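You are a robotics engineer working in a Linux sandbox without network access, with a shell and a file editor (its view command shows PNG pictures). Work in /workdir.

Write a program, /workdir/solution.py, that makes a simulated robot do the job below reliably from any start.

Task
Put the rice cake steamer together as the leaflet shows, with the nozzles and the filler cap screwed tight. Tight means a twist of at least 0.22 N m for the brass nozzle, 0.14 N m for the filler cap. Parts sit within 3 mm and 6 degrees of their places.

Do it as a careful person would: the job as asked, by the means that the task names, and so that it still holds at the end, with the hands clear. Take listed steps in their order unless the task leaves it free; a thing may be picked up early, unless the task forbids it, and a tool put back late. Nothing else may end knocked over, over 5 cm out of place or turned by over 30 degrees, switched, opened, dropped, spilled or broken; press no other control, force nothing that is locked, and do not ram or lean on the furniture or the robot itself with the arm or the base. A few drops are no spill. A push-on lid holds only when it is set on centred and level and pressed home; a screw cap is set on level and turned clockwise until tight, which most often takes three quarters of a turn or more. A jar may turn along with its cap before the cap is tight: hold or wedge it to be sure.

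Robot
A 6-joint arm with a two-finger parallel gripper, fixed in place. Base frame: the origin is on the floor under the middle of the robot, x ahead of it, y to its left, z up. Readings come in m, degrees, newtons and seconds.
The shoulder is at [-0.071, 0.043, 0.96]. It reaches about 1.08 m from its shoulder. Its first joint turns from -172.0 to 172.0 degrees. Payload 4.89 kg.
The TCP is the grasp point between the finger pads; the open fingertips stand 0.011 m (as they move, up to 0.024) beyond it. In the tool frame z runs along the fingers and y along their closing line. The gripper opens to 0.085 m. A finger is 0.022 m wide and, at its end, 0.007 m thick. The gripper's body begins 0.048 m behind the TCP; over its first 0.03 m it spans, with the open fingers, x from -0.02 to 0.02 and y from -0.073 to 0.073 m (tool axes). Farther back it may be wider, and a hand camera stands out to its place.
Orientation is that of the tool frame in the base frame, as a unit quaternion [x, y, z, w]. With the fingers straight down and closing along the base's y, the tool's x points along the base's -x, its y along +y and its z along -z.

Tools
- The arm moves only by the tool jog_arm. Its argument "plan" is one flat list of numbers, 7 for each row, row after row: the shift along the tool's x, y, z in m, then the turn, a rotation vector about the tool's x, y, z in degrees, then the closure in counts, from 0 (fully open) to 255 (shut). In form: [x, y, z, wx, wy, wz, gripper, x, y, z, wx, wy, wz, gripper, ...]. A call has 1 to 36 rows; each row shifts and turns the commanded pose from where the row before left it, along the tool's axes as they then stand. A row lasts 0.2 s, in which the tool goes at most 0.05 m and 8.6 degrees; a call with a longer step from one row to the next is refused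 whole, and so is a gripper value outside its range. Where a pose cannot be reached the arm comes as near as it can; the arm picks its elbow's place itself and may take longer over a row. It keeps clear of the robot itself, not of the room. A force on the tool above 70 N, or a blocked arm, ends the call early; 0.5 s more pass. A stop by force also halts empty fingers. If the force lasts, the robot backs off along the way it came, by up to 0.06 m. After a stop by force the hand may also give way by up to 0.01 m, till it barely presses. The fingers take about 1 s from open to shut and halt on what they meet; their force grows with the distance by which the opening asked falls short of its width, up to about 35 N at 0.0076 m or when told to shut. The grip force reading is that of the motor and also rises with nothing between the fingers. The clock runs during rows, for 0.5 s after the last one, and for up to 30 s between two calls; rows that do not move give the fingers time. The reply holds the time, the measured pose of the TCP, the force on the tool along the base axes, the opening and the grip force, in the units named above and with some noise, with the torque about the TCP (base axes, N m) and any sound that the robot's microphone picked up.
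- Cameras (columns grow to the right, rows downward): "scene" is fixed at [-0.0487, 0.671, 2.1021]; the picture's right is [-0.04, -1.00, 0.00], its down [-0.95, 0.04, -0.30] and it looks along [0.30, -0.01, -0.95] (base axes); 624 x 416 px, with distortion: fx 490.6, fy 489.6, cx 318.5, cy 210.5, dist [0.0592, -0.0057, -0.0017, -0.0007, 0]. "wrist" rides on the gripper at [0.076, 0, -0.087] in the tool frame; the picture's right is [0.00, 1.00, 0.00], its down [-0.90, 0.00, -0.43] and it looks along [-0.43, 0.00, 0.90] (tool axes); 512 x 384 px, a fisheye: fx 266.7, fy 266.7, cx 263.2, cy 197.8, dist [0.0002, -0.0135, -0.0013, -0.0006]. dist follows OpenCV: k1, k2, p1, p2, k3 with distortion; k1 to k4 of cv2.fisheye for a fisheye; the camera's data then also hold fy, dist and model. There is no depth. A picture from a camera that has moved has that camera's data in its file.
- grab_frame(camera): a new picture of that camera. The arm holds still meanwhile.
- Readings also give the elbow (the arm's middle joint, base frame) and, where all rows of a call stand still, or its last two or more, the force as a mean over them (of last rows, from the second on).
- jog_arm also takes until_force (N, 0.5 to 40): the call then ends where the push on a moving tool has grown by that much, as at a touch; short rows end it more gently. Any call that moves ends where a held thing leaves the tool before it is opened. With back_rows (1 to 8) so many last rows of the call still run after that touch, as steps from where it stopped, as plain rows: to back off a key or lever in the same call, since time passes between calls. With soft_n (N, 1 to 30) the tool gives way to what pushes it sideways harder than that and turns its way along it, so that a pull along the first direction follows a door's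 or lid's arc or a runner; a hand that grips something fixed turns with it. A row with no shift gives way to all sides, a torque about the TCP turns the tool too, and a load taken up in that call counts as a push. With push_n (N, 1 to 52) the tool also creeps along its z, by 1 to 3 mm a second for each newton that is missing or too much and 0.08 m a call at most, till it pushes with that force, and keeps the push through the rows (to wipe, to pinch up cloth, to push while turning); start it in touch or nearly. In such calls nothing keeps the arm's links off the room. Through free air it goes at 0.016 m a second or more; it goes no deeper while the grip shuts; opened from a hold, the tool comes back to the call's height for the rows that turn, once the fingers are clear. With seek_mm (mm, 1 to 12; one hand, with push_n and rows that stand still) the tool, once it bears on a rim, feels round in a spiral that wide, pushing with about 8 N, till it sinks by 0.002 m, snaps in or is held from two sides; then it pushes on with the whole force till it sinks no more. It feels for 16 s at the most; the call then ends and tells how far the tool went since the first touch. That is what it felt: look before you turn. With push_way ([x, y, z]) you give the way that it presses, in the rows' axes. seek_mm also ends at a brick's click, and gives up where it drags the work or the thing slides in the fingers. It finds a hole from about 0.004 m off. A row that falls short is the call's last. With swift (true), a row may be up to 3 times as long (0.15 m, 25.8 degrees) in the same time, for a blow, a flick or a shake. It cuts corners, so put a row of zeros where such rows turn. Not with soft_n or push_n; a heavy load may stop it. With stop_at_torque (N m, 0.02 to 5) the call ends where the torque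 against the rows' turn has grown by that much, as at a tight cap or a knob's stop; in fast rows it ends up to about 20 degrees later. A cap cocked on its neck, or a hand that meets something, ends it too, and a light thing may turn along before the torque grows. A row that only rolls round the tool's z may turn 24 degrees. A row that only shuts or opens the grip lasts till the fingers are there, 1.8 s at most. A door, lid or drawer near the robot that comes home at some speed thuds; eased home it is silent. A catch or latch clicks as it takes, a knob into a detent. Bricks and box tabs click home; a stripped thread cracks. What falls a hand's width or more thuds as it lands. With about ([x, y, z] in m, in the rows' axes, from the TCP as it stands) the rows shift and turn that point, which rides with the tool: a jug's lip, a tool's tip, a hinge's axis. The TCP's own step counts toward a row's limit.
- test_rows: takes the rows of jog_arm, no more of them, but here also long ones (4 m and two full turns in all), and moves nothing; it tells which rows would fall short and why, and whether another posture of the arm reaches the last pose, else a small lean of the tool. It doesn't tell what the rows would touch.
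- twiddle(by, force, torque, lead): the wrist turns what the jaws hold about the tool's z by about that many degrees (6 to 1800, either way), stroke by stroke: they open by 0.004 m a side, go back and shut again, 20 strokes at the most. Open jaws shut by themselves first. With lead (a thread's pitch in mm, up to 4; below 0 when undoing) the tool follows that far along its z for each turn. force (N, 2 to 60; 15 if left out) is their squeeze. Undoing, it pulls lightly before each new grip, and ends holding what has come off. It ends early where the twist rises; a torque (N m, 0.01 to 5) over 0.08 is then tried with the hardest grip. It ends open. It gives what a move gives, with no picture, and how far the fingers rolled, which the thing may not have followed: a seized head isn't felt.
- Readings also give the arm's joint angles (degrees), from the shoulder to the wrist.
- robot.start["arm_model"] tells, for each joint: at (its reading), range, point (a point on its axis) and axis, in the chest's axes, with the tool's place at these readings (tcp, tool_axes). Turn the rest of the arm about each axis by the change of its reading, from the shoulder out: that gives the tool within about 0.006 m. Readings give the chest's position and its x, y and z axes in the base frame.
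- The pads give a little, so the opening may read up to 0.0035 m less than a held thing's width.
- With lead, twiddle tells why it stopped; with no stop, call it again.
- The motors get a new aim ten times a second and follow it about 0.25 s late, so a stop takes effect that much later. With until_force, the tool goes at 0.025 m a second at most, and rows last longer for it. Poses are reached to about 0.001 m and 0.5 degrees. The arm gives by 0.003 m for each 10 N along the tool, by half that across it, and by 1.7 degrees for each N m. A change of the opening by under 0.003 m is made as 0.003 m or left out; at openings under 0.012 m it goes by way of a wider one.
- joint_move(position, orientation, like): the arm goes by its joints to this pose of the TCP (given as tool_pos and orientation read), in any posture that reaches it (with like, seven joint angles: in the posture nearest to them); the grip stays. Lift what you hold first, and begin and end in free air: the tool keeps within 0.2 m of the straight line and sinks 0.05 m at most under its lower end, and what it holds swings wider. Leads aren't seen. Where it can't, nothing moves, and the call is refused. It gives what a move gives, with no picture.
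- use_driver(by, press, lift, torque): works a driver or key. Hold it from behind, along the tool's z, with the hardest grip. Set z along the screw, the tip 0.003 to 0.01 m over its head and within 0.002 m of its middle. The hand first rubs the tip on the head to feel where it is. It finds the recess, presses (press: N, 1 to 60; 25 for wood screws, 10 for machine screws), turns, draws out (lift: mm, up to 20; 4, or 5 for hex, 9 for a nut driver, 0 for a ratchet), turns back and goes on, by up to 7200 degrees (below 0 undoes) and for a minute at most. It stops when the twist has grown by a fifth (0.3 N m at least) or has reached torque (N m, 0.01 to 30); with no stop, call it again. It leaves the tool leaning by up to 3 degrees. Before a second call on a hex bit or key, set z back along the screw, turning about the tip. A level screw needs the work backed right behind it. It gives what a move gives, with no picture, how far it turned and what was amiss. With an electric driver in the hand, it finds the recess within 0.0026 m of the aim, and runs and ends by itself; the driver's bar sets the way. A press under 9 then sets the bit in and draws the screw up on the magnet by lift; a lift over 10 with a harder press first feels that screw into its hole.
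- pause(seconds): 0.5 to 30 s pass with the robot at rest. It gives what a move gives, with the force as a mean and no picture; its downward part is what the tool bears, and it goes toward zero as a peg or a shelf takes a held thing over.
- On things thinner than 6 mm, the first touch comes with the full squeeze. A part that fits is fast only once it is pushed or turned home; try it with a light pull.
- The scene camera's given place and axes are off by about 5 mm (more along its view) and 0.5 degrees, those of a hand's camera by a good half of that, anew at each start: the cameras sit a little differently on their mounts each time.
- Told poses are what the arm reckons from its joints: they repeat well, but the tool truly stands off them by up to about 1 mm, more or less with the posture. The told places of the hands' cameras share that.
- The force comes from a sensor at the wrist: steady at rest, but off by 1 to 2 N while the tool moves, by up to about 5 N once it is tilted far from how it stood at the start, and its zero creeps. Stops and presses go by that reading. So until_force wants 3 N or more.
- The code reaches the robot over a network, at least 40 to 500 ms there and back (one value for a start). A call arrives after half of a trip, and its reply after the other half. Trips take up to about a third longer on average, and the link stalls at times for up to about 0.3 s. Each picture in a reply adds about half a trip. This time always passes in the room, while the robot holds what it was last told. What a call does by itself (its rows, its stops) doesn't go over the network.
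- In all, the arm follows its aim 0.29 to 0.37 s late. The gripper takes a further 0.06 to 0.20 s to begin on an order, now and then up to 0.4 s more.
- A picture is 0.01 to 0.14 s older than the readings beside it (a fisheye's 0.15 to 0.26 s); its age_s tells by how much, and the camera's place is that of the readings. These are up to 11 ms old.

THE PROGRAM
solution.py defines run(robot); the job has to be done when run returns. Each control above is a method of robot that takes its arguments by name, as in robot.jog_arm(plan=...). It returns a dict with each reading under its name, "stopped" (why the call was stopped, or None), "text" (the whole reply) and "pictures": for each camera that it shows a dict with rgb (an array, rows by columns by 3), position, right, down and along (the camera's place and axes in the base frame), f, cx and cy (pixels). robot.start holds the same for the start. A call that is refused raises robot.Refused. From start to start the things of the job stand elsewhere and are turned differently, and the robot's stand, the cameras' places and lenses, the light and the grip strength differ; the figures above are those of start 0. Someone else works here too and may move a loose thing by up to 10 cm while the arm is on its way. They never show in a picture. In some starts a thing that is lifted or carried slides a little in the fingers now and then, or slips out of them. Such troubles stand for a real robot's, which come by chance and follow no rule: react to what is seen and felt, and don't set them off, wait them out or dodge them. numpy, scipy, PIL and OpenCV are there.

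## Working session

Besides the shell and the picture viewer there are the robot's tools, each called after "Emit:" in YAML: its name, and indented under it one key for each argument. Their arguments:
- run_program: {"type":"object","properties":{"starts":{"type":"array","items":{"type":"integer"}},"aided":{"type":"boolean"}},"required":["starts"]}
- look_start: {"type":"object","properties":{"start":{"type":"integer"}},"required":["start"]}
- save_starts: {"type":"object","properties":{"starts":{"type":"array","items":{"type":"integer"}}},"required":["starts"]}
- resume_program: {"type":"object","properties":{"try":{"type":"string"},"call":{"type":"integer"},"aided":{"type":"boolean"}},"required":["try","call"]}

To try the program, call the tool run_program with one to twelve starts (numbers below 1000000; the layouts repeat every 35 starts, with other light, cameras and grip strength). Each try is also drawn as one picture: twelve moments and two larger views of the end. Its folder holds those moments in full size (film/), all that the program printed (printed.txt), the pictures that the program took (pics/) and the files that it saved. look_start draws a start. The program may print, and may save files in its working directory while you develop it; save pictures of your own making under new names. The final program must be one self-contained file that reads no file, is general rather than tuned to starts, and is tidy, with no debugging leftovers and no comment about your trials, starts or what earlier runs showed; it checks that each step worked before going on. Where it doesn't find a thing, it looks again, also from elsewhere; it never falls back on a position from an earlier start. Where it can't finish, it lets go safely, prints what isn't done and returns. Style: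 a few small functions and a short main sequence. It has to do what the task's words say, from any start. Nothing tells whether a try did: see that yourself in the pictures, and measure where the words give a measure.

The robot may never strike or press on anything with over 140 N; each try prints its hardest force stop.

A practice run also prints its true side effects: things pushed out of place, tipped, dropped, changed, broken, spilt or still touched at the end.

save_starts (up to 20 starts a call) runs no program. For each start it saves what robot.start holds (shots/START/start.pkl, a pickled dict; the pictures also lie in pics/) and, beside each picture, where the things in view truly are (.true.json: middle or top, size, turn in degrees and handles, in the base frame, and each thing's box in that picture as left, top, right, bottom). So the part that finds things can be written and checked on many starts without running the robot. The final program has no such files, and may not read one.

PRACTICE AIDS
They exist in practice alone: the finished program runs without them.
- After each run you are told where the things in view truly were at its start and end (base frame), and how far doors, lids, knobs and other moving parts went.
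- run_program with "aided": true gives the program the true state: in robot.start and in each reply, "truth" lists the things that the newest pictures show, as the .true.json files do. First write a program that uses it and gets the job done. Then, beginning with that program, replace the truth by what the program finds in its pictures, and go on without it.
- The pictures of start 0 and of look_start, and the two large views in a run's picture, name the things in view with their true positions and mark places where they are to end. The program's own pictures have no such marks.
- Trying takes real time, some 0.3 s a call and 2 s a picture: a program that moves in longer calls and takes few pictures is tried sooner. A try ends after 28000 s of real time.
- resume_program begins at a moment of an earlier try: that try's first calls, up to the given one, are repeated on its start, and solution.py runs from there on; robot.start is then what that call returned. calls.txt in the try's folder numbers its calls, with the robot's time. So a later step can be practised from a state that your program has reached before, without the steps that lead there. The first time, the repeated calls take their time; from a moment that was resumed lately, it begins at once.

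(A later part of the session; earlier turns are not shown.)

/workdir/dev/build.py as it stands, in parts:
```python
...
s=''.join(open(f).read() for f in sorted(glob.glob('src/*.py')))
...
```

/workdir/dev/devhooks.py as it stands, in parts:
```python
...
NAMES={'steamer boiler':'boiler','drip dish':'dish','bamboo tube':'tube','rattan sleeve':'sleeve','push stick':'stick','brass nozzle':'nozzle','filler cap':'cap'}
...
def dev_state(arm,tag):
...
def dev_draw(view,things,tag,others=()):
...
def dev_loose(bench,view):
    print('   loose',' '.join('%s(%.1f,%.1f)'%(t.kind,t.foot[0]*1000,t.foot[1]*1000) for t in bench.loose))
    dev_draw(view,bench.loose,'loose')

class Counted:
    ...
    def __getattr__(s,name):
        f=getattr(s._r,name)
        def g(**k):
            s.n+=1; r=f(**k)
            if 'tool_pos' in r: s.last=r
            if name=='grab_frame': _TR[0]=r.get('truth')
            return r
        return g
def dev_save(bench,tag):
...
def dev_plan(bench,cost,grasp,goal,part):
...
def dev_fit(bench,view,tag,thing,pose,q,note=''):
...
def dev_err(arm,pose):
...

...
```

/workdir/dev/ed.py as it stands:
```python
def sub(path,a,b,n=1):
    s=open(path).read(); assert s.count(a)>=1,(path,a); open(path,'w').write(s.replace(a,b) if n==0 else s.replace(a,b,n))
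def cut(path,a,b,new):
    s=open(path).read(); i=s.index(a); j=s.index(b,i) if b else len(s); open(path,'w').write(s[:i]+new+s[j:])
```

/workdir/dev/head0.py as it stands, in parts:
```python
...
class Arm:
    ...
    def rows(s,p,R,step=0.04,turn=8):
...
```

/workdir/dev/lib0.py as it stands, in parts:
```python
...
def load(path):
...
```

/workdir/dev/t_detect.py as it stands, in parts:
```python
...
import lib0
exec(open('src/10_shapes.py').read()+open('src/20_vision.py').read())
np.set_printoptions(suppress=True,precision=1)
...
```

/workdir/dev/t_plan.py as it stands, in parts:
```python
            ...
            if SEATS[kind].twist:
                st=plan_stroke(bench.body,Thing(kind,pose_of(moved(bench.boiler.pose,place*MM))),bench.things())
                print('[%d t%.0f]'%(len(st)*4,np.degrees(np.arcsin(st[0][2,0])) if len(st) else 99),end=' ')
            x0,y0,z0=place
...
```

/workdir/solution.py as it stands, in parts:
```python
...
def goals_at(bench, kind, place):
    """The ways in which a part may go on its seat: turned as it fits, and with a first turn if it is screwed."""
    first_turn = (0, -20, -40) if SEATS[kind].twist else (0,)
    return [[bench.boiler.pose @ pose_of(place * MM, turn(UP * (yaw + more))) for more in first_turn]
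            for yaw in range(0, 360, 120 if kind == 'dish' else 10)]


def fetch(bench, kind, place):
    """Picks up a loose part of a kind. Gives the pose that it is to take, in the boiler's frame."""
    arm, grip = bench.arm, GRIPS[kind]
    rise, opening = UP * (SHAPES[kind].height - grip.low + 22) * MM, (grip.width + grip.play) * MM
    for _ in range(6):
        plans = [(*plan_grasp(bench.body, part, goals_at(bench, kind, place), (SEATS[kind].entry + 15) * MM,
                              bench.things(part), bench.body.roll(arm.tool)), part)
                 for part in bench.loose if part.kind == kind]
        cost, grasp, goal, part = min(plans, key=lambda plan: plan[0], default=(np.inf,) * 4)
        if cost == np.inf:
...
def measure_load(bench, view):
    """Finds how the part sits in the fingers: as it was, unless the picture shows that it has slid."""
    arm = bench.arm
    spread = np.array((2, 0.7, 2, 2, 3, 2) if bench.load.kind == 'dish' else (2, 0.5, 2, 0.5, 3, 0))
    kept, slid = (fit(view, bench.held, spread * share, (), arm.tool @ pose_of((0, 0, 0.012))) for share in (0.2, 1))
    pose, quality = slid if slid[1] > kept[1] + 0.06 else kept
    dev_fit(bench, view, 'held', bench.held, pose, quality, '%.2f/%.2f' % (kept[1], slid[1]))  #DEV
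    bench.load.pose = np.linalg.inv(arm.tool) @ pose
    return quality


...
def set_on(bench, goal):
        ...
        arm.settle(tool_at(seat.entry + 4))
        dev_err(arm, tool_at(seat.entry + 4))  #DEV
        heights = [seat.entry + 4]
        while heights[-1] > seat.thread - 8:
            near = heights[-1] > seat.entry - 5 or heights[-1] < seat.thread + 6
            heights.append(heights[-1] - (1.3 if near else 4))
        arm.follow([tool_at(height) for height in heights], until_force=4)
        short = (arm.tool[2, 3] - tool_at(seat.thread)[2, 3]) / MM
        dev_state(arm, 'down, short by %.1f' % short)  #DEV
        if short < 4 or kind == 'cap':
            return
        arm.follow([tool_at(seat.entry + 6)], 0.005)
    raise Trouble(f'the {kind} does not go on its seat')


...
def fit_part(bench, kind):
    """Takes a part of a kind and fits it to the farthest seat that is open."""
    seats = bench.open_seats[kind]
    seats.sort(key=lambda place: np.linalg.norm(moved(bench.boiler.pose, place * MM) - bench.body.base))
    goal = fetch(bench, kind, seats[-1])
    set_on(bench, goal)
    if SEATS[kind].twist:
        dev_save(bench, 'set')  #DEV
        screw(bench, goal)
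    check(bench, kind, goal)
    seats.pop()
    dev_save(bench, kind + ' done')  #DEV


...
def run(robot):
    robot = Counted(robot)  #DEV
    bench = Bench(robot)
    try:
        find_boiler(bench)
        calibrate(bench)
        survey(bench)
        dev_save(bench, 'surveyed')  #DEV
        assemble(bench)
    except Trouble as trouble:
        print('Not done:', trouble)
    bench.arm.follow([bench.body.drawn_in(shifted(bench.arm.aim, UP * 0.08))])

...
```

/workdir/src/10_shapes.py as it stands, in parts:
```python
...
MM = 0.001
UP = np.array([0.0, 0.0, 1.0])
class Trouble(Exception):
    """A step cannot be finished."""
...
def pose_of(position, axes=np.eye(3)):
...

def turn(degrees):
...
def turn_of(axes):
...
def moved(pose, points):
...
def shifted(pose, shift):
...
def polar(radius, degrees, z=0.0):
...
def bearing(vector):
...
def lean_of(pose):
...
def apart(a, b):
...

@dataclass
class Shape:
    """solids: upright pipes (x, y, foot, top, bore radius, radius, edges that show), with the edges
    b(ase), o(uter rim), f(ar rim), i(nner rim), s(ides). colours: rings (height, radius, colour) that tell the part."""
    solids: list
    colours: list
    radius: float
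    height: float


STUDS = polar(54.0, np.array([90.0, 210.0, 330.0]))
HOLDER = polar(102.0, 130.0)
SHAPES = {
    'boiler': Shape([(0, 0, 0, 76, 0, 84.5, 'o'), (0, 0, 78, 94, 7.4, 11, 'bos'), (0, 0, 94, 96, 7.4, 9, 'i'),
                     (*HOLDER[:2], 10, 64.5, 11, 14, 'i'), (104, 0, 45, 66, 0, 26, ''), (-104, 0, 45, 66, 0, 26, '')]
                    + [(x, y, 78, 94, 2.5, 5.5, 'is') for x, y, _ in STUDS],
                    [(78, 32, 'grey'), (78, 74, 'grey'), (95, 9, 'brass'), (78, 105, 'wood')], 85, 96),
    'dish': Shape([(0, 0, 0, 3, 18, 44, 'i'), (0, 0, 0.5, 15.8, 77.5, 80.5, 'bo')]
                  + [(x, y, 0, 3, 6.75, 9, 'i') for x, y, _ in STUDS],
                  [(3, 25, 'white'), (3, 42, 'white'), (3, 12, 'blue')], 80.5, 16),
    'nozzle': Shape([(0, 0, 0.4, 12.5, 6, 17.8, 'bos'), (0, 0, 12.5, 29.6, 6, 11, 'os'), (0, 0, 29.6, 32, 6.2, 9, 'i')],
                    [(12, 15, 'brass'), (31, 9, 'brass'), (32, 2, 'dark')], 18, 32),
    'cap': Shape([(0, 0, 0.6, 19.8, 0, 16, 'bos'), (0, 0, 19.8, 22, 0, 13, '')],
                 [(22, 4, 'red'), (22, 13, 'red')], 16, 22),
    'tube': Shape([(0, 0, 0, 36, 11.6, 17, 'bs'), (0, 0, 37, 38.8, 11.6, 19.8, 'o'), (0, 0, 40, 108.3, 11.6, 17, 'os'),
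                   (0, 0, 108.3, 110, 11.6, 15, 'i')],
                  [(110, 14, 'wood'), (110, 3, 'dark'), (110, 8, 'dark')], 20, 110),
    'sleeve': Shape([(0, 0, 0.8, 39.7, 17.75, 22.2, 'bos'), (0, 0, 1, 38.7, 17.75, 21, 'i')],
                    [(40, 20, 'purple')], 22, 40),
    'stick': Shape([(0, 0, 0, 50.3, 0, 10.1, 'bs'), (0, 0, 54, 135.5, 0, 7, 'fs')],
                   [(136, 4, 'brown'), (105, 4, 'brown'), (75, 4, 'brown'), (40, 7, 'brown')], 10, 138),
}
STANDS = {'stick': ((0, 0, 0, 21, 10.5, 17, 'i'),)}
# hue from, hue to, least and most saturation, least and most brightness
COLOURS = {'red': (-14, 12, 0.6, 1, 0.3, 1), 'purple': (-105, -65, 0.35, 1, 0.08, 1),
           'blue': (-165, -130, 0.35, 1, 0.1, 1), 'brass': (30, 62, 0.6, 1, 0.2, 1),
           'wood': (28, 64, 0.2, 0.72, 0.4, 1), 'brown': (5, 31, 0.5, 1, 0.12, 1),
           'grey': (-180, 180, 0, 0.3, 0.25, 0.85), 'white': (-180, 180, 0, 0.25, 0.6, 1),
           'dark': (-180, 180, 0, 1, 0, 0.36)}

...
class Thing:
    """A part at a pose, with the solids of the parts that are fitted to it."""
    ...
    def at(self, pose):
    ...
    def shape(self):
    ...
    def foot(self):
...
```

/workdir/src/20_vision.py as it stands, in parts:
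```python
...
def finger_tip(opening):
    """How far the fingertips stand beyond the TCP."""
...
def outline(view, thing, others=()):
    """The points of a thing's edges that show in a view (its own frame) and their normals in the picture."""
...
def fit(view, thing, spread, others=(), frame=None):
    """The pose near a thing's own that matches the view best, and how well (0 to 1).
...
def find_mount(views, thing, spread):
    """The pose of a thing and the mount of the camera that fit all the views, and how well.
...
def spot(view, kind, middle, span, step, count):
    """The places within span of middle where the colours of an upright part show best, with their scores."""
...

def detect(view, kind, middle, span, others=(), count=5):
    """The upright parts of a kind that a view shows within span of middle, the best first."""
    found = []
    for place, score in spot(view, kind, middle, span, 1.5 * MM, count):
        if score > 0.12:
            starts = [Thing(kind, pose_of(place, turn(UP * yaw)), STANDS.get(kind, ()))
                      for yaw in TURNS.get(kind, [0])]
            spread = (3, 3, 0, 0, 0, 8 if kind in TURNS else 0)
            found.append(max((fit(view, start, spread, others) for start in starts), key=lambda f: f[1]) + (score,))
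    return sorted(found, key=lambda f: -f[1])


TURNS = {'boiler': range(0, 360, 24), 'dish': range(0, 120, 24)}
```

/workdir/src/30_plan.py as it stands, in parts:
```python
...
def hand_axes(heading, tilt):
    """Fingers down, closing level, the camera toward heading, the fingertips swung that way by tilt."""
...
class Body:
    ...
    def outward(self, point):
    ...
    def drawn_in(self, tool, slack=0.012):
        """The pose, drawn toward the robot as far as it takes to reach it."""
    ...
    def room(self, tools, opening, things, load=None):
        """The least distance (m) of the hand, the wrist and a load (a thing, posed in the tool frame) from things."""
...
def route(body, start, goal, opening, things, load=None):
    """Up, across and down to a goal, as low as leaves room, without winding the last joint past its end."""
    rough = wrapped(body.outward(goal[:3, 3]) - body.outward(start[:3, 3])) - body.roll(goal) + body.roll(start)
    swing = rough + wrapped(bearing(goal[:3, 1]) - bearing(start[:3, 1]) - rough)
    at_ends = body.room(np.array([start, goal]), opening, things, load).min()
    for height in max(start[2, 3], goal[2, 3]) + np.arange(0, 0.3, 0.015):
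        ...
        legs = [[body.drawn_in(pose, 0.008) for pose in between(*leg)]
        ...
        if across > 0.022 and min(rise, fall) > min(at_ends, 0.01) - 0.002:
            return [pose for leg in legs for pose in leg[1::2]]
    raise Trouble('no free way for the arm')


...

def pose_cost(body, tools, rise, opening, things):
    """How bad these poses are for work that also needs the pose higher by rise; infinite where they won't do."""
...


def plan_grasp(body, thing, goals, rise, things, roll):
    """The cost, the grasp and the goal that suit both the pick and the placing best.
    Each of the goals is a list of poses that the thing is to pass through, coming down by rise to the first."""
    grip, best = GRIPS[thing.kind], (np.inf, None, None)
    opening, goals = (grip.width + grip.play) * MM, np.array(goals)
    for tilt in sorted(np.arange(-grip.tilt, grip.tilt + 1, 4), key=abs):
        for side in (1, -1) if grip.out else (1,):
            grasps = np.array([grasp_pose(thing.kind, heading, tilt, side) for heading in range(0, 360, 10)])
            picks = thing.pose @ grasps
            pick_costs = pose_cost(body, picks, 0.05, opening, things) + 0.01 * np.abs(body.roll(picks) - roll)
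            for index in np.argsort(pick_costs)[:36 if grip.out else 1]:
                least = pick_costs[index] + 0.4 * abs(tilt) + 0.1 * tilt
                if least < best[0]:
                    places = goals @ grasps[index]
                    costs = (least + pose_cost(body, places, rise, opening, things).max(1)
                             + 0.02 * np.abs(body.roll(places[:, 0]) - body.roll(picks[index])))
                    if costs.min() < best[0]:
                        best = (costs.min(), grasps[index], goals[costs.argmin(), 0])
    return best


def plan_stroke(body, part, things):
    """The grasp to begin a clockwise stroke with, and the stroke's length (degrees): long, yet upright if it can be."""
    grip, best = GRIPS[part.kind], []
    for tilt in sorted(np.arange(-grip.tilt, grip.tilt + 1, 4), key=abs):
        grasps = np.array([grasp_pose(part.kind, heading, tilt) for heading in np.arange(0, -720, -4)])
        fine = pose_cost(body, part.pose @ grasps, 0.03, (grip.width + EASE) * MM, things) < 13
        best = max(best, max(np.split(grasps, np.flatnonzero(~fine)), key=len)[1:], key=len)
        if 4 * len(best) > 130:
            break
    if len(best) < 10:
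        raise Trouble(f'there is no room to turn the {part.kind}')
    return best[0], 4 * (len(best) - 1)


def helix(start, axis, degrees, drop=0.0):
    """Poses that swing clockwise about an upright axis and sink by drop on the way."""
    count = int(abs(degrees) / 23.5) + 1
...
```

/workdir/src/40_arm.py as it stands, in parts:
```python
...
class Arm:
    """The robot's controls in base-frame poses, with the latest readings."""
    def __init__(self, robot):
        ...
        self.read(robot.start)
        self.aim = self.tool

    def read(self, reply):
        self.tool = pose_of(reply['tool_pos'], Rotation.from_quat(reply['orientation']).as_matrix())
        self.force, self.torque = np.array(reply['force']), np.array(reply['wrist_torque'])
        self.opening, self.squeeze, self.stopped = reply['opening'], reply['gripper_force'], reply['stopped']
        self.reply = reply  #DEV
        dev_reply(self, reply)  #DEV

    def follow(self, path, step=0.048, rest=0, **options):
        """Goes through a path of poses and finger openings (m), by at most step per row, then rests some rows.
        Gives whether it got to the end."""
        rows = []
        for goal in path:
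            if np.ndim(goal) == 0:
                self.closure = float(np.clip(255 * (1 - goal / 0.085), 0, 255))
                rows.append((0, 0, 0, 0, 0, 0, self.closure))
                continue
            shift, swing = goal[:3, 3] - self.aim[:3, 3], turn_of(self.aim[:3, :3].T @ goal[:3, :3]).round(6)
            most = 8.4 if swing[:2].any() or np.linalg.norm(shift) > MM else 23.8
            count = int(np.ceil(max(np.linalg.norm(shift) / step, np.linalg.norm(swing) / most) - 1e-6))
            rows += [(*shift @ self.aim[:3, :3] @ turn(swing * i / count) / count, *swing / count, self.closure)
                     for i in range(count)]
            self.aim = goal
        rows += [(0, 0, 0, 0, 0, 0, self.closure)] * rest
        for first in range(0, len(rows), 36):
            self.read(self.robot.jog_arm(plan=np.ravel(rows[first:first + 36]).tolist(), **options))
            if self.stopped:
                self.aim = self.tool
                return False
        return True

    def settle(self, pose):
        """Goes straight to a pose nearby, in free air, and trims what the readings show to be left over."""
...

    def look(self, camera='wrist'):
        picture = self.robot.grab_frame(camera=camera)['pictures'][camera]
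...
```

```bash
cd /workdir; cat > /tmp/e3.py <<'E'
import sys; sys.path.insert(0,'dev')
from ed import *
P='src/10_shapes.py'
sub(P,"[(78, 32, 'grey'), (78, 74, 'grey'), (95, 9, 'brass'), (78, 105, 'wood')]","[(78, 30, 'pale'), (78, 76, 'pale'), (95, 9, 'warm'), (78, 105, 'wood')]")
sub(P,"""           'grey': (-180, 180, 0, 0.3, 0.25, 0.85), 'white': (-180, 180, 0, 0.25, 0.6, 1),
           'dark': (-180, 180, 0, 1, 0, 0.36)}""","""           'pale': (-180, 180, 0, 0.3, 0.25, 1), 'white': (-180, 180, 0, 0.25, 0.6, 1),
           'warm': (-14, 62, 0.6, 1, 0.2, 1), 'dark': (-180, 180, 0, 1, 0, 0.36)}""")
P='src/20_vision.py'
cut(P,"def detect(",None,'''def detect(view, kind, fitted, middle, span, others=(), count=5):
    """The upright parts of a kind that a view shows within span of middle, each with its fit, the best first."""
    found = []
    for place, score in spot(view, kind, middle, span, 1.5 * MM, count):
        if score > 0.12:
            starts = [Thing(kind, pose_of(place, turn(UP * yaw)), fitted) for yaw in TURNS.get(kind, [0])]
            pose, quality = max((fit(view, start, (3, 3, 0, 0, 0, 8 * (kind in TURNS)), others) for start in starts),
                                key=lambda f: f[1])
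            found.append((Thing(kind, pose, fitted), quality))
    return sorted(found, key=lambda f: -f[1])
''')
sub('src/10_shapes.py',"STANDS = {","TURNS = {'boiler': range(0, 360, 24), 'dish': range(0, 120, 24)}\nSTANDS = {")
P='src/30_plan.py'
sub(P,'''    """Up, across and down to a goal, as low as leaves room, without winding the last joint past its end."""''','''    """The ways up and across, and down to a goal: as low as leaves room, and within the last joint's range."""''')
sub(P,"            return [pose for leg in legs for pose in leg[1::2]]","            return legs[0][1::2] + legs[1][1::2], legs[2][1::2]")
cut(P,"@dataclass\nclass Grip","def pose_cost",'''@dataclass
class Grip:
    """Where a part is held (mm): the width, the lowest height for the fingertips and the top of what they hold,
    the place of that off the part's axis (across and along the closing line), the play before shutting,
    and the greatest tilt (degrees)."""
    width: float
    low: float
    top: float
    out: tuple = (0, 0)
    play: float = 16.0
    tilt: float = 40.0

    def pose(self, heading, tilt, side):
        """The tool's pose in the frame of the part."""
        axes = hand_axes(heading, tilt)
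        tip = self.low + 11 * abs(np.sin(np.radians(tilt)))
        middle = turn(UP * heading) @ (side * self.out[0], side * self.out[1], (tip + self.top) / 2)
        beyond = finger_tip(self.width * MM) - (middle[2] - tip) * MM / np.cos(np.radians(tilt))
        return pose_of(middle * MM - beyond * axes[:, 2], axes)

    def ways(self):
        """The tilts, the least first, and the sides that it can be taken with."""
        return [(tilt, side) for tilt in sorted(np.arange(-self.tilt, self.tilt + 1, 4), key=abs)
                for side in (1, -1)[:1 + any(self.out)]]


GRIPS = {'dish': Grip(3, 4.5, 16, (0, 79), play=13, tilt=24), 'nozzle': Grip(22, 14.5, 30, tilt=28),
         'cap': Grip(32, 7, 22, play=13, tilt=24), 'tube': Grip(34, 80, 108), 'sleeve': Grip(44, 17, 40, play=14),
         'stick': Grip(14, 106, 136)}
# A nozzle is tightened by its wide base, where the pads have more leverage than on its spigot.
WRENCHES = {'nozzle': Grip(36, 3, 12, (4, 0), tilt=20), 'cap': GRIPS['cap']}
EASE = 8


''')
cut(P,"def plan_grasp","def helix",'''def plan_grasp(body, thing, goals, rise, things, roll):
    """The cost, the grasp and the goal that suit both the pick and the placing best.
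    Each of the goals is a list of poses that the thing is to pass through, coming down by rise to the first."""
    grip, best = GRIPS[thing.kind], (np.inf, None, None)
    opening, goals = (grip.width + grip.play) * MM, np.array(goals)
    for tilt, side in grip.ways():
        grasps = np.array([grip.pose(heading, tilt, side) for heading in range(0, 360, 10)])
        picks = thing.pose @ grasps
        pick_costs = pose_cost(body, picks, 0.05, opening, things) + 0.01 * np.abs(body.roll(picks) - roll)
        for index in np.argsort(pick_costs)[:36 if any(grip.out) else 1]:
            least = pick_costs[index] + 0.4 * abs(tilt) + 0.1 * tilt
            if least < best[0]:
                places = goals @ grasps[index]
                costs = (least + pose_cost(body, places, rise, opening, things).max(1)
                         + 0.02 * np.abs(body.roll(places[:, 0]) - body.roll(picks[index])))
                if costs.min() < best[0]:
                    best = (costs.min(), grasps[index], goals[costs.argmin(), 0])
    return best


def plan_stroke(body, part, grip, enough, things):
    """The grasp to begin a clockwise stroke with, and its length (degrees): as upright as allows enough of it."""
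    best = []
    for tilt, side in grip.ways():
        grasps = np.array([grip.pose(heading, tilt, side) for heading in np.arange(0, -720, -4)])
        tools = part.pose @ grasps
        fine = (np.isfinite(pose_cost(body, tools, 0.035, 0.0, ()))
                & (body.room(tools, (grip.width + EASE) * MM, things) > 2.2 * MM))
        best = max(best, max(np.split(grasps, np.flatnonzero(~fine)), key=len)[1:], key=len)
        if 4 * (len(best) - 1) >= enough:
            break
    if len(best) < 6:
        raise Trouble(f'there is no room to turn the {part.kind}')
    return best[0], 4 * (len(best) - 1)


''')
cut(P,"def helix",None,'''def helix(start, axis, angles, sink=0.0):
    """A pose swung clockwise about an upright axis by each of the angles, sinking by so much for each degree."""
    swings = [(angle, turn(-UP * angle)) for angle in angles]
    return [pose_of(axis + swing @ (start[:3, 3] - axis) - UP * sink * angle, swing @ start[:3, :3])
            for angle, swing in swings]


def steps(begin, end, most):
    """Even steps of at most that size from begin (left out) to end."""
    return list(np.linspace(begin, end, int(np.ceil(abs(end - begin) / most)) + 1)[1:])

''')
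P='src/40_arm.py'
cut(P,"    def follow","        rows = []",'''    def follow(self, path, step=0.048, rest=0, **options):
        """Goes through a path of poses and finger openings (m), by at most step per row, then rests some rows.
        Gives whether it got to the end: only a stop that the options ask for may keep it from that."""
''')
cut(P,"                self.aim = self.tool\n                return False","    def look",'''                self.aim = self.tool
                if not options:
                    raise Trouble(f'the arm was stopped ({self.stopped})')
                return False
        return True

    def sync(self):
        """At rest in free air: moves the reckoned aim to the measured pose, where the arm's steps don't explain it."""
        shift, swing = (self.tool - self.aim)[:3, 3], turn_of(self.tool[:3, :3] @ self.aim[:3, :3].T)
        shift, swing = shift * (np.abs(shift) > (0.6 * MM, 0.6 * MM, 1.2 * MM)), swing * (np.abs(swing) > 0.4)
        self.aim = pose_of(self.aim[:3, 3] + shift, turn(swing) @ self.aim[:3, :3])
        return shift.any() or swing.any()

    def settle(self, pose):
        """Goes straight to a pose nearby, in free air, and trims what the readings show to be left over."""
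        for _ in range(3):
            self.follow([pose], 0.015, rest=1)
            if not self.sync():
                break

    def lift(self, height):
        self.follow([self.body.drawn_in(shifted(self.aim, UP * height), 0.003)], 0.012, rest=2)

    def shut_on(self, grip):
        """Shuts the fingers and makes sure that they hold something of the grip's width."""
        self.follow([0.0])
        self.make_sure_of(grip)

    def make_sure_of(self, grip):
        if abs(self.opening / MM - grip.width) > 2.6:
            raise Trouble('the part is not in the fingers')

''')
E
python3 /tmp/e3.py
cat > src/50_job.py <<'E'


# ---------------------------------------------------------------- the bench

@dataclass
class Seat:
    """Where parts of a kind go (mm, in the boiler's frame), the height over that where they begin to slide on,
    the height where a thread takes them, and the twist (N m) that they are tightened with."""
    places: np.ndarray
    entry: float
    thread: float = 0.0
    twist: float = 0.0


SEATS = {'dish': Seat(np.array([UP * 78]), 18), 'nozzle': Seat(STUDS + UP * 81, 13, 5.2, 0.3),
         'cap': Seat(np.array([UP * 82]), 14, 6, 0.21), 'tube': Seat(STUDS + UP * 93, 20),
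         'sleeve': Seat(STUDS + UP * 133, 70), 'stick': Seat(np.array([HOLDER + UP * 18]), 46.5)}
THREAD_TURN = 1080
GOOD_FIT = 0.78
TRAY = 4 * MM
USUAL_TABLE = 0.74


class Bench:
    """The arm, and where things were last seen: the boiler with what is on it, the loose parts, the part in hand."""

    def __init__(self, robot):
        self.arm = Arm(robot)
        self.body = self.arm.body
        self.boiler, self.loose, self.load, self.taken = None, [], None, None
        self.open_seats = {kind: list(seat.places) for kind, seat in SEATS.items()}

    def things(self, *but):
        return [t for t in [self.boiler, *self.loose] if t is not None and t not in but]

    def travel(self, goal, opening=None):
        """Takes the hand to a pose by a free way, and sets the fingers to an opening on arriving."""
        arm = self.arm
        arm.sync()
        over, down = route(self.body, arm.aim, goal, max(arm.opening, opening or 0), self.things(), self.load)
        down += [opening] * (opening is not None)
        for path in (over, down) if over[-1][2, 3] > goal[2, 3] + 0.01 else (over + down,):
            arm.follow(path, rest=2)
            arm.sync()

    def look_at(self, point, distance, roll, tilt):
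        """A picture of a point from about that distance, with the last joint at about roll."""
        axes = hand_axes(self.body.outward(point) + 180 - roll, tilt)
        self.travel(self.body.drawn_in(pose_of(point - axes @ (0.076 - 0.2 * distance, 0, 0.98 * distance - 0.087),
                                               axes), 0.025))
        return self.arm.look()

    def note_loose(self, view):
        """Takes in and gives the loose parts that a view shows; one at a new place replaces one that is not seen."""
        middle = np.r_[view.pose[:2, 3] + 0.3 * view.pose[:2, 2] * (view.pose[2, 3] - self.table), self.table + TRAY]
        seen = []
        for kind, seats in self.open_seats.items():
            found, size = [], 1.7 * SHAPES[kind].radius * MM
            for part, quality in detect(view, kind, STANDS.get(kind, ()), middle, 0.28, [self.boiler],
                                        len(seats) + 2 * bool(seats)):
                if (quality > GOOD_FIT and apart(part.pose, self.boiler.pose) > 0.1
                        and all(apart(part.pose, t.pose) > size for t in found)):
                    found.append(part)
            unseen = [t for t in self.loose if t.kind == kind and all(apart(t.pose, s.pose) > size for s in found)]
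            unseen.sort(key=lambda t: len(outline(view, t)[0]))
            self.loose = [t for t in self.loose if t.kind != kind] + (found + unseen)[:len(seats)]
            seen += found[:len(seats)]
        dev_loose(self, view)  #DEV
        return seen

    @property
    def table(self):
        return self.boiler.foot[2]

    @property
    def sides(self):
        """Points on the table to the right and to the left of the boiler."""
        return [self.boiler.foot + polar(0.29, self.body.outward(self.boiler.foot) + swing, 0.03)
                for swing in (-108, 92)]

    @property
    def held(self):
        return self.load.at(self.arm.tool @ self.load.pose)


def find_boiler(bench):
    """Finds the boiler where it was or where the scene picture shows it, else by looking round."""
    arm, known = bench.arm, bench.boiler
    ahead = known.foot if known else np.r_[arm.tool[:2, 3], USUAL_TABLE]
    first = ahead if known else spot(arm.look('scene'), 'boiler', ahead, 0.9, 3 * MM, 1)[0][0]
    around = [np.r_[bench.body.base[:2], ahead[2]] + polar(0.75, bench.body.outward(ahead) + swing)
              for swing in (-25, 5, -55, 35, -85)]
    for point in [first, *around]:
        view = bench.look_at(point + UP * 0.08, 0.32, 0, -5)
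        for boiler, quality in detect(view, 'boiler', known.fitted if known else (), point, 0.3, count=2)[:1]:
            print('boiler', boiler.foot, quality)  #DEV
            if quality > 0.68:
                bench.boiler = boiler
                return
    raise Trouble('the boiler was not found')


def feel_height(bench):
    """Touches the boiler's top with the fingertips, between the studs, and corrects its height by that."""
    arm, boiler = bench.arm, bench.boiler
    point = min(moved(boiler.pose, polar(48, np.array([30, 150, 270]), 78) * MM),
                key=lambda p: np.linalg.norm(p - bench.body.base))
    touch = pose_of(point + UP * finger_tip(0.016), hand_axes(bench.body.outward(point) + 180, 0))
    bench.travel(shifted(touch, UP * 0.035), 0.016)
    if arm.follow([shifted(touch, UP * h * MM) for h in steps(35, 8, 5) + steps(8, -10, 1.3)], until_force=4):
        raise Trouble('the boiler was not felt where it was seen')
    dev_state(arm, 'felt %.1f' % ((arm.tool - touch)[2, 3] / MM))  #DEV
    boiler.pose = shifted(boiler.pose, UP * (arm.tool - touch)[2, 3])
    arm.lift(0.03)


def calibrate(bench):
    """Finds how the hand's camera sits, from pictures of the boiler with the hand turned five ways and a touch."""
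    views = [bench.look_at(bench.boiler.foot + UP * 0.08, *way)
             for way in ((0.2, -150, 22), (0.22, -75, 0), (0.2, 150, 22), (0.22, 75, 0), (0.2, 0, -20))]
    bench.boiler.pose, _, quality = find_mount(views, bench.boiler, (5, 5, 4, 0, 0, 5))
    print('calibration', bench.boiler.foot, quality)  #DEV
    if quality < GOOD_FIT:
        raise Trouble('the pictures of the boiler do not agree')
    feel_height(bench)
    bench.boiler.pose, bench.arm.mount, quality = find_mount(views, bench.boiler, (5, 5, 0.1, 0, 0, 5))
    print('calibration', bench.boiler.foot, bench.arm.mount[:3, 3] / MM, quality)  #DEV


def search(bench, kind):
    """Looks for loose parts of a kind: where they were last seen, then beside the boiler, from several sides."""
    known = [t.foot + UP * 0.03 for t in bench.loose if t.kind == kind]
    near = np.copysign(90, bench.body.roll(bench.arm.aim))
    for roll, tilt in ((near, 5), (-near, 5), (140, 15), (0, -10)):
        for point in ([np.mean(known, 0)] if known else []) + bench.sides:
            seen = [t for t in bench.note_loose(bench.look_at(point, 0.33, roll, tilt)) if t.kind == kind]
            if seen:
                return seen
    raise Trouble(f'no {kind} is to be seen')


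def survey(bench):
    """Finds the boiler, the camera's mount and the parts on both sides."""
    find_boiler(bench)
    calibrate(bench)
    for point in bench.sides:
        bench.note_loose(bench.look_at(point, 0.34, -90, 5))
E
cat > src/60_steps.py <<'E'


# ---------------------------------------------------------------- the steps

def goals_at(bench, kind, place):
    """The ways in which a part may go on its seat: turned as it fits, and with a first turn if it is screwed."""
    first_turn = (0, -20, -40) if SEATS[kind].twist else (0,)
    return [[bench.boiler.pose @ pose_of(place * MM, turn(UP * (yaw + more))) for more in first_turn]
            for yaw in range(0, 360, 120 if kind == 'dish' else 10)]


def take_hold(bench, tool, grip):
    """Lets the open hand down from over a part to a grasp, unless it meets something, and shuts it there."""
    arm = bench.arm
    if not arm.follow([shifted(tool, UP * (arm.aim[2, 3] - tool[2, 3] - 0.005)), tool], 0.005, until_force=5):
        raise Trouble('something is in the way of the fingers')
    arm.shut_on(grip)
    dev_state(arm, 'shut')  #DEV


def fetch(bench, kind, place):
    """Picks up a loose part of a kind. Gives the pose that it is to take, in the boiler's frame."""
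    arm, grip = bench.arm, GRIPS[kind]
    plans = [(*plan_grasp(bench.body, part, goals_at(bench, kind, place), (SEATS[kind].entry + 15) * MM,
                          bench.things(part), bench.body.roll(arm.tool)), part) for part in search(bench, kind)]
    cost, grasp, goal, part = min(plans, key=lambda plan: plan[0])
    if cost == np.inf:
        raise Trouble(f'no {kind} can be reached')
    dev_plan(bench, cost, grasp, goal, part)  #DEV
    bench.travel(shifted(part.pose @ grasp, UP * (part.shape.height - grip.low + 22) * MM),
                 (grip.width + grip.play) * MM)
    view = arm.look()
    pose, quality = fit(view, part, (2, 2, 0.3, 0, 0, 2 * (kind == 'dish')), bench.things(part))
    dev_fit(bench, view, 'pick', part, pose, quality)  #DEV
    if quality < 0.7:
        raise Trouble(f'the {kind} is no longer where it was')
    part.pose = pose
    take_hold(bench, pose @ grasp, grip)
    bench.loose.remove(part)
    bench.taken, bench.load = part, Thing(kind, np.linalg.inv(arm.tool) @ pose)
    bench.load.pose[1, 3] = np.linalg.inv(grasp)[1, 3]
    arm.lift(0.028)
    return np.linalg.inv(bench.boiler.pose) @ goal


def measure_load(bench, view):
    """Finds how the part sits in the fingers: as it was, unless the picture shows that it has slid."""
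    arm = bench.arm
    arm.make_sure_of(GRIPS[bench.load.kind])
    spread = np.array((2, 0.7, 2, 2, 3, 2) if bench.load.kind == 'dish' else (2, 0.5, 2, 0.5, 3, 0))
    pose, quality, notes = None, -1, ''
    for share in (0.2, 1, 3):
        tried = fit(view, bench.held, spread * share, (), arm.tool @ pose_of((0, 0, 0.012)))
        notes += '%.2f/' % tried[1]  #DEV
        if tried[1] > quality + 0.06:
            pose, quality = tried
    dev_fit(bench, view, 'held', bench.held, pose, quality, notes)  #DEV
    if quality < 0.5:
        raise Trouble(f'the {bench.load.kind} does not sit in the fingers as it should')
    bench.load.pose = np.linalg.inv(arm.tool) @ pose


def measure_boiler(bench, view):
    pose, quality = fit(view, bench.boiler, (1.5, 1.5, 0.1, 0, 0, 1.2), [bench.held] if bench.load else [])
    dev_fit(bench, view, 'boiler', bench.boiler, pose, quality)  #DEV
    if quality < 0.6:
        raise Trouble('the boiler is no longer where it was')
    bench.boiler.pose = shifted(pose, UP * (bench.table - pose[2, 3]))


def set_on(bench, goal):
    """Brings the part in hand over its seat and lets it down until it bears there, feeling round on a rim."""
    arm, kind = bench.arm, bench.load.kind
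    seat = SEATS[kind]

    def tool_at(height):
        return shifted(bench.boiler.pose @ goal @ np.linalg.inv(bench.load.pose), UP * height * MM)

    def short():
        arm.make_sure_of(GRIPS[kind])
        dev_state(arm, 'down, short by %.1f' % ((arm.tool - tool_at(seat.thread))[2, 3] / MM))  #DEV
        return (arm.tool - tool_at(seat.thread))[2, 3] > 2.8 * MM

    back = polar(-(bench.load.shape.radius + 10) * MM, bearing(tool_at(0)[:3, 0]))
    bench.travel(bench.body.drawn_in(shifted(tool_at(seat.entry + 28), back)))
    view = arm.look()
    measure_load(bench, view)
    measure_boiler(bench, view)
    for _ in range(3):
        arm.follow([tool_at(seat.entry + 14), tool_at(seat.entry + 7)], 0.025, rest=2)
        measure_load(bench, arm.look())
        dev_offset(bench)  #DEV
        arm.settle(tool_at(seat.entry + 4))
        dev_err(arm, tool_at(seat.entry + 4))  #DEV
        inside, near = seat.entry - 5, min(seat.entry - 5, seat.thread + 6)
        heights = steps(seat.entry + 4, inside, 1.3) + steps(inside, near, 4) + steps(near, seat.thread - 10, 1.3)
        if arm.follow([tool_at(height) for height in heights], until_force=4):
            raise Trouble(f'the {kind} does not bear on its seat')
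        if not short():
            return
        arm.follow([], rest=4, push_n=6, push_way=(-arm.tool[2, :3]).tolist(), seek_mm=4)
        arm.aim = arm.tool
        if not short():
            slip = bench.held.foot - moved(bench.boiler.pose, goal[:3, 3])
            print('   found at', slip / MM)  #DEV
            bench.boiler.pose = shifted(bench.boiler.pose, slip * (1, 1, 0))
            return
        arm.lift(tool_at(seat.entry + 7)[2, 3] - arm.tool[2, 3])
        arm.sync()
    raise Trouble(f'the {kind} does not go on its seat')


def regrasp(bench, part, tool, grip):
    """Takes a new hold of a part that sits on its thread."""
    over = UP * (part.shape.height - grip.low + 12) * MM
    bench.travel(shifted(tool, over), (grip.width + EASE) * MM)
    take_hold(bench, tool, grip)


def let_go(bench, kind, grip):
    """Opens the fingers and lifts them off a part."""
    bench.load = None
    bench.arm.follow([(grip.width + EASE) * MM])
    bench.arm.lift((SHAPES[kind].height - grip.low + 14 + 30 * (kind == 'sleeve')) * MM)


def screw_down(bench, part):
    """Turns the part in hand down its thread, stroke by stroke and slowly at the end, until it is snug."""
    arm, grip = bench.arm, GRIPS[part.kind]
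    sink, turned = SEATS[part.kind].thread * MM / THREAD_TURN, 40
    arm.follow(helix(arm.aim, part.foot, steps(0, turned, 20), 1 * MM / turned), stop_at_torque=0.15)
    dev_state(arm, 'first turn')  #DEV
    let_go(bench, part.kind, grip)
    grasp, stroke = plan_stroke(bench.body, part, grip, 128, bench.things())
    print('   stroke', stroke, 'tilt', 180 - lean_of(grasp))  #DEV
    start = shifted(part.pose @ grasp, UP * sink * (THREAD_TURN - turned))
    regrasp(bench, part, start, grip)
    while turned < 2.5 * THREAD_TURN:
        fast = np.clip(THREAD_TURN - 70 - turned, 0, stroke)
        angles = steps(0, fast, 23.5) + steps(fast, stroke, 6 if turned < 1.3 * THREAD_TURN else 12)
        free = arm.follow(helix(start, part.foot, angles, sink * (turned < THREAD_TURN)), stop_at_torque=0.13)
        done = (bearing(start[:3, 1]) - bearing(arm.aim[:3, 1]) + 10) % 360 - 10
        turned += done
        dev_state(arm, 'stroke %.0f turned %.0f' % (done, turned))  #DEV
        if not free and turned > 0.85 * THREAD_TURN:
            return let_go(bench, part.kind, grip)
        start = shifted(part.pose @ grasp, UP * sink * max(THREAD_TURN - turned, 0))
        arm.follow([(grip.width + EASE) * MM, *helix(start, part.foot, steps(done, 0, 23.5))], rest=1)
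        if arm.sync():
            arm.settle(start)
        arm.shut_on(grip)
    raise Trouble(f'the {part.kind} does not go down its thread')


def tighten(bench, part):
    """Grips a part that is snug and turns it on by small steps, until the wrist feels its twist."""
    arm, grip, twist = bench.arm, WRENCHES[part.kind], SEATS[part.kind].twist

    def felt():
        return (arm.torque + np.cross(arm.tool[:3, 3] - part.foot, arm.force))[2]

    grasp, stroke = plan_stroke(bench.body, part, grip, 40, bench.things())
    print('   wrench', stroke, 'tilt', 180 - lean_of(grasp))  #DEV
    start = helix(part.pose @ grasp, part.foot, [max(stroke - 44, 0) / 2])[0]
    for _ in range(4):
        bench.travel(shifted(start, UP * (part.shape.height - grip.low + 12) * MM), (grip.width + EASE) * MM)
        idle, most = felt(), 0.0
        take_hold(bench, start, grip)
        for pose in helix(start, part.foot, steps(0, min(stroke, 44), 3)):
            arm.follow([pose], rest=1)
            most = max(most, felt() - idle)
            print(' %.2f' % (felt() - idle), end='')  #DEV
            if most > twist:
                break
        dev_state(arm, 'idle %.2f' % idle)  #DEV
        let_go(bench, part.kind, grip)
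        if most > 0.87 * twist:
            return
    raise Trouble(f'the {part.kind} does not get tight')


def check(bench, part):
    """Sees, if need be from two more sides, that a part sits in its place; it then counts as part of the boiler."""
    for roll in (None, -90, 90):
        view = bench.look_at(part.foot, 0.28, roll, 5) if roll else bench.arm.look()
        pose, quality = fit(view, part, (1.5, 1.5, 1.5, 0.5, 0.5, 0), [bench.boiler])
        dev_fit(bench, view, 'check', part, pose, quality)  #DEV
        if quality > 0.65 and apart(pose, part.pose) < 3 * MM:
            x0, y0, z0 = moved(np.linalg.inv(bench.boiler.pose), part.foot) / MM
            bench.boiler.fitted += tuple((x + x0, y + y0, foot + z0, top + z0, *rest)
                                         for x, y, foot, top, *rest in part.solids)
            return
    raise Trouble(f'the {part.kind} is not in its place')


def fit_part(bench, kind):
    """Takes a part of a kind and fits it to the farthest seat that is open."""
    seats = bench.open_seats[kind]
    seats.sort(key=lambda place: np.linalg.norm(moved(bench.boiler.pose, place * MM) - bench.body.base))
    goal = fetch(bench, kind, seats[-1])
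    set_on(bench, goal)
    part = Thing(kind, bench.boiler.pose @ pose_of(goal[:3, 3]))
    if SEATS[kind].twist:
        screw_down(bench, part)
        tighten(bench, part)
    else:
        let_go(bench, kind, GRIPS[kind])
    check(bench, part)
    seats.pop()
    dev_save(bench, kind + ' done')  #DEV


def put_back(bench):
    """Sets the part in hand down where it was taken from."""
    arm, part = bench.arm, bench.taken
    tool = part.pose @ np.linalg.inv(bench.load.pose)
    bench.travel(shifted(tool, UP * 0.035))
    arm.follow([shifted(tool, UP * h * MM) for h in steps(35, 8, 5) + steps(8, -10, 2)], until_force=4)
    bench.loose.append(part)
    let_go(bench, part.kind, GRIPS[part.kind])


def back_off(bench):
    """Frees the hand after trouble: a part that it still carries is put back."""
    arm = bench.arm
    if bench.load and abs(arm.opening / MM - GRIPS[bench.load.kind].width) < 2.6:
        put_back(bench)
    else:
        bench.load = None
        arm.follow([min(arm.opening + EASE * MM, 0.085)] * (arm.closure == 255))
        arm.lift(0.06)


def persist(bench, step, *arguments):
    """Does a step; after trouble it backs off, looks for the boiler anew and tries again."""
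    for tries_left in range(5, -1, -1):
        try:
            return step(bench, *arguments)
        except Trouble as trouble:
            print('Trouble:', trouble)
            dev_trouble(bench)  #DEV
            back_off(bench)
            if not tries_left:
                raise
            find_boiler(bench)


def run(robot):
    robot = Counted(robot)  #DEV
    bench = Bench(robot)
    try:
        persist(bench, survey)
        dev_save(bench, 'surveyed')  #DEV
        for kind in dev_order(bench):  #DEV
            persist(bench, fit_part, kind)  #DEV
        for kind, seats in bench.open_seats.items():
            while seats:
                persist(bench, fit_part, kind)
        bench.arm.lift(0.08)
    except (Trouble, robot.Refused) as trouble:
        print('Not done:', ', '.join(kind for kind, seats in bench.open_seats.items() if seats), f'({trouble})')
E
cat >> dev/devhooks.py <<'E'
OFFSET=[0]
def dev_offset(bench): pass
def dev_order(bench): return []
def dev_trouble(bench):
    a=bench.arm; dev_state(a,'TROUBLE call %d'%a.robot.n)
    for cam in ('wrist','scene'):
        v=a.look(cam); dev_draw(v,[],'trouble_'+cam)
    print('      truth',[(t['name'],t['centre'],t['tilt']) for t in _TR[0] or [] if t['name'] in NAMES])
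E
python3 - <<'E'
import sys; sys.path.insert(0,'/workdir/dev')
from ed import *
sub('/workdir/dev/devhooks.py',"        f=getattr(s._r,name)\n","        f=getattr(s._r,name)\n        if name=='Refused': return f\n")
sub('/workdir/dev/devhooks.py',"'%s(%.1f,%.1f)'%(t.kind,t.foot[0]*1000,t.foot[1]*1000)","'%s(%.0f,%.0f)'%(t.kind[:2],t.foot[0]*1000,t.foot[1]*1000)")
sub('/workdir/dev/t_plan.py',"""                st=plan_stroke(bench.body,Thing(kind,pose_of(moved(bench.boiler.pose,place*MM))),bench.things())
                print('[%d t%.0f]'%(len(st)*4,np.degrees(np.arcsin(st[0][2,0])) if len(st) else 99),end=' ')""","""                for g,en in ((GRIPS[kind],128),(WRENCHES[kind],40)):
                    try:
                        gr,st=plan_stroke(bench.body,Thing(kind,pose_of(moved(bench.boiler.pose,place*MM))),g,en,bench.things())
                        print('[%d t%.0f]'%(st,np.degrees(np.arcsin(gr[2,0]))),end='')
                    except Trouble: print('[!!!!]',end='')""")
E
python3 dev/build.py; (python3 dev/t_plan.py 0 1 2 3 4 5 6 7 8 9 & python3 dev/t_plan.py 10 11 12 13 14 15 16 17 18 19 > /tmp/b.txt; wait; cat /tmp/b.txt) | cut -c1-260
```

```text
start 0: dis 6 t-12 | noz 6 t-12 [132 t-16][48 t-8]| noz 5 t0 [324 t0][48 t0]| noz 3 t0 [328 t0][48 t0]| cap 4 t0 [324 t0][324 t0]| tub 5 t-16 | tub 0 t0 | tub 0 t0 | sle 7 t-16 | sle 2 t0 | sle 1 t0 | sti 11 t-24 | 2s
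start 1: dis 9 t-16 | noz 6 t-12 [128 t-16][40 t-12]| noz 7 t-12 [132 t-8][40 t-16]| noz 4 t-4 [324 t0][48 t0]| cap 7 t-4 [324 t0][324 t0]| tub 5 t-16 | tub 4 t-12 | tub 0 t0 | sle 8 t-16 | sle 7 t-16 | sle 1 t0 | sti 1 t-4 | 3s
start 2: dis 3 t0 | noz 3 t0 [328 t0][52 t0]| noz 4 t0 [324 t0][52 t0]| noz 4 t0 [328 t0][40 t0]| cap 4 t0 [324 t0][324 t0]| tub 0 t0 | tub 0 t0 | tub 0 t0 | sle 1 t0 | sle 1 t0 | sle 1 t0 | sti 0 t0 | 2s
start 3: dis 3 t0 | noz 4 t0 [324 t0][48 t0]| noz 3 t0 [328 t0][48 t0]| noz 3 t0 [324 t0][48 t0]| cap 4 t0 [324 t0][324 t0]| tub 0 t0 | tub 0 t0 | tub 0 t0 | sle 2 t0 | sle 1 t0 | sle 1 t0 | sti 3 t-4 | 3s
start 4: dis 3 t0 | noz 4 t0 [328 t0][48 t0]| noz 4 t0 [324 t0][48 t0]| noz 3 t0 [324 t0][48 t0]| cap 3 t0 [324 t0][324 t0]| tub 0 t0 | tub 0 t0 | tub 0 t0 | sle 1 t0 | sle 1 t0 | sle 1 t0 | sti 2 t-4 | 2s
start 5: dis 2 t0 | noz 5 t-8 [160 t-4][48 t0]| noz 5 t0 [328 t0][48 t0]| noz 4 t0 [324 t0][48 t0]| cap 8 t8 [328 t0][328 t0]| tub 4 t-12 | tub 0 t0 | tub 0 t0 | sle 5 t-12 | sle 1 t0 | sle 1 t0 | sti 8 t-20 | 3s
start 6: dis 2 t0 | noz 3 t0 [324 t0][48 t0]| noz 4 t0 [324 t0][48 t0]| noz 5 t0 [328 t0][48 t0]| cap 4 t0 [328 t0][328 t0]| tub 1 t-4 | tub 0 t0 | tub 0 t0 | sle 3 t-4 | sle 2 t0 | sle 1 t0 | sti 0 t0 | 3s
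start 7: dis 2 t0 | noz 6 t-12 [128 t-12][44 t-4]| noz 4 t0 [324 t0][48 t0]| noz 3 t0 [328 t0][48 t0]| cap 6 t-12 [324 t0][324 t0]| tub 5 t-16 | tub 0 t0 | tub 0 t0 | sle 6 t-16 | sle 3 t-4 | sle 1 t0 | sti 12 t-16 | 4s
start 8: dis 2 t0 | noz 3 t0 [328 t0][48 t0]| noz 4 t0 [324 t0][48 t0]| noz 5 t0 [324 t0][48 t0]| cap 4 t0 [328 t0][328 t0]| tub 0 t0 | tub 0 t0 | tub 0 t0 | sle 1 t0 | sle 1 t0 | sle 1 t0 | sti 1 t0 | 3s
start 9: dis 3 t0 | noz 3 t0 [324 t0][48 t0]| noz 4 t0 [324 t0][48 t0]| noz 4 t0 [328 t0][48 t0]| cap 4 t0 [328 t0][328 t0]| tub 1 t-4 | tub 0 t0 | tub 0 t0 | sle 3 t-4 | sle 1 t0 | sle 1 t0 | sti 0 t0 | 3s
start 10: dis 8 t-16 | noz 4 t-4 [324 t0][48 t0]| noz 4 t0 [324 t0][48 t0]| noz 6 t-4 [324 t0][48 t0]| cap 8 t8 [324 t0][324 t0]| tub 2 t-8 | tub 0 t0 | tub 0 t0 | sle 4 t-8 | sle 1 t0 | sle 1 t0 | sti 8 t-20 | 2s
start 11: dis 3 t0 | noz 4 t0 [324 t0][48 t0]| noz 4 t0 [328 t0][48 t0]| noz 3 t0 [324 t0][48 t0]| cap 3 t0 [328 t0][328 t0]| tub 0 t0 | tub 0 t0 | tub 0 t0 | sle 1 t0 | sle 1 t0 | sle 1 t0 | sti 2 t-4 | 2s
start 12: dis 4 t0 | noz 3 t0 [324 t0][48 t0]| noz 5 t0 [328 t0][48 t0]| noz 4 t0 [328 t0][48 t0]| cap 14 t4 [328 t0][328 t0]| tub 1 t-4 | tub 0 t0 | tub 0 t0 | sle 3 t-4 | sle 3 t-4 | sle 1 t0 | sti 5 t-16 | 2s
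start 13: dis 3 t0 | noz 4 t0 [324 t0][52 t0]| noz 4 t0 [328 t0][52 t0]| noz 3 t0 [328 t0][52 t0]| cap 4 t0 [328 t0][328 t0]| tub 0 t0 | tub 0 t0 | tub 0 t0 | sle 3 t-4 | sle 2 t0 | sle 1 t0 | sti 2 t-4 | 2s
start 14: dis 3 t0 | noz 4 t0 [324 t0][48 t0]| noz 4 t0 [324 t0][48 t0]| noz 3 t0 [328 t0][48 t0]| cap 4 t0 [324 t0][324 t0]| tub 0 t0 | tub 0 t0 | tub 0 t0 | sle 1 t0 | sle 1 t0 | sle 1 t0 | sti 0 t0 | 2s
start 15: dis 2 t0 | noz 3 t0 [328 t0][48 t0]| noz 4 t0 [328 t0][48 t0]| noz 4 t0 [328 t0][48 t0]| cap 4 t0 [328 t0][328 t0]| tub 0 t0 | tub 0 t0 | tub 0 t0 | sle 1 t0 | sle 2 t0 | sle 1 t0 | sti 0 t0 | 3s
start 16: dis 3 t0 | noz 8 t-16 [124 t-28][40 t-16]| noz 8 t-16 [136 t-12][24 t-16]| noz 4 t-4 [328 t0][48 t0]| cap 8 t-8 [128 t-4][128 t-4]| tub 6 t-20 | tub 4 t-12 | tub 0 t0 | sle 8 t-24 | sle 6 t-16 | sle 3 t-4 | sti 5 t-16 | 4s
start 17: dis 3 t0 | noz 6 t-16 [128 t-20][52 t-8]| noz 4 t0 [324 t0][48 t0]| noz 4 t0 [328 t0][48 t0]| cap 4 t0 [328 t0][328 t0]| tub 5 t-16 | tub 1 t-4 | tub 0 t0 | sle 7 t-20 | sle 3 t-4 | sle 1 t0 | sti 14 t-32 | 4s
start 18: dis 3 t0 | noz 3 t0 [324 t0][48 t0]| noz 4 t0 [324 t0][48 t0]| noz 4 t0 [328 t0][48 t0]| cap 4 t0 [324 t0][324 t0]| tub 0 t0 | tub 0 t0 | tub 0 t0 | sle 1 t0 | sle 1 t0 | sle 1 t0 | sti 0 t0 | 3s
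start 19: dis 3 t0 | noz 3 t0 [328 t0][48 t0]| noz 4 t0 [328 t0][48 t0]| noz 4 t0 [324 t0][48 t0]| cap 4 t0 [328 t0][328 t0]| tub 0 t0 | tub 0 t0 | tub 0 t0 | sle 1 t0 | sle 1 t0 | sle 1 t0 | sti 0 t0 | 4s
```

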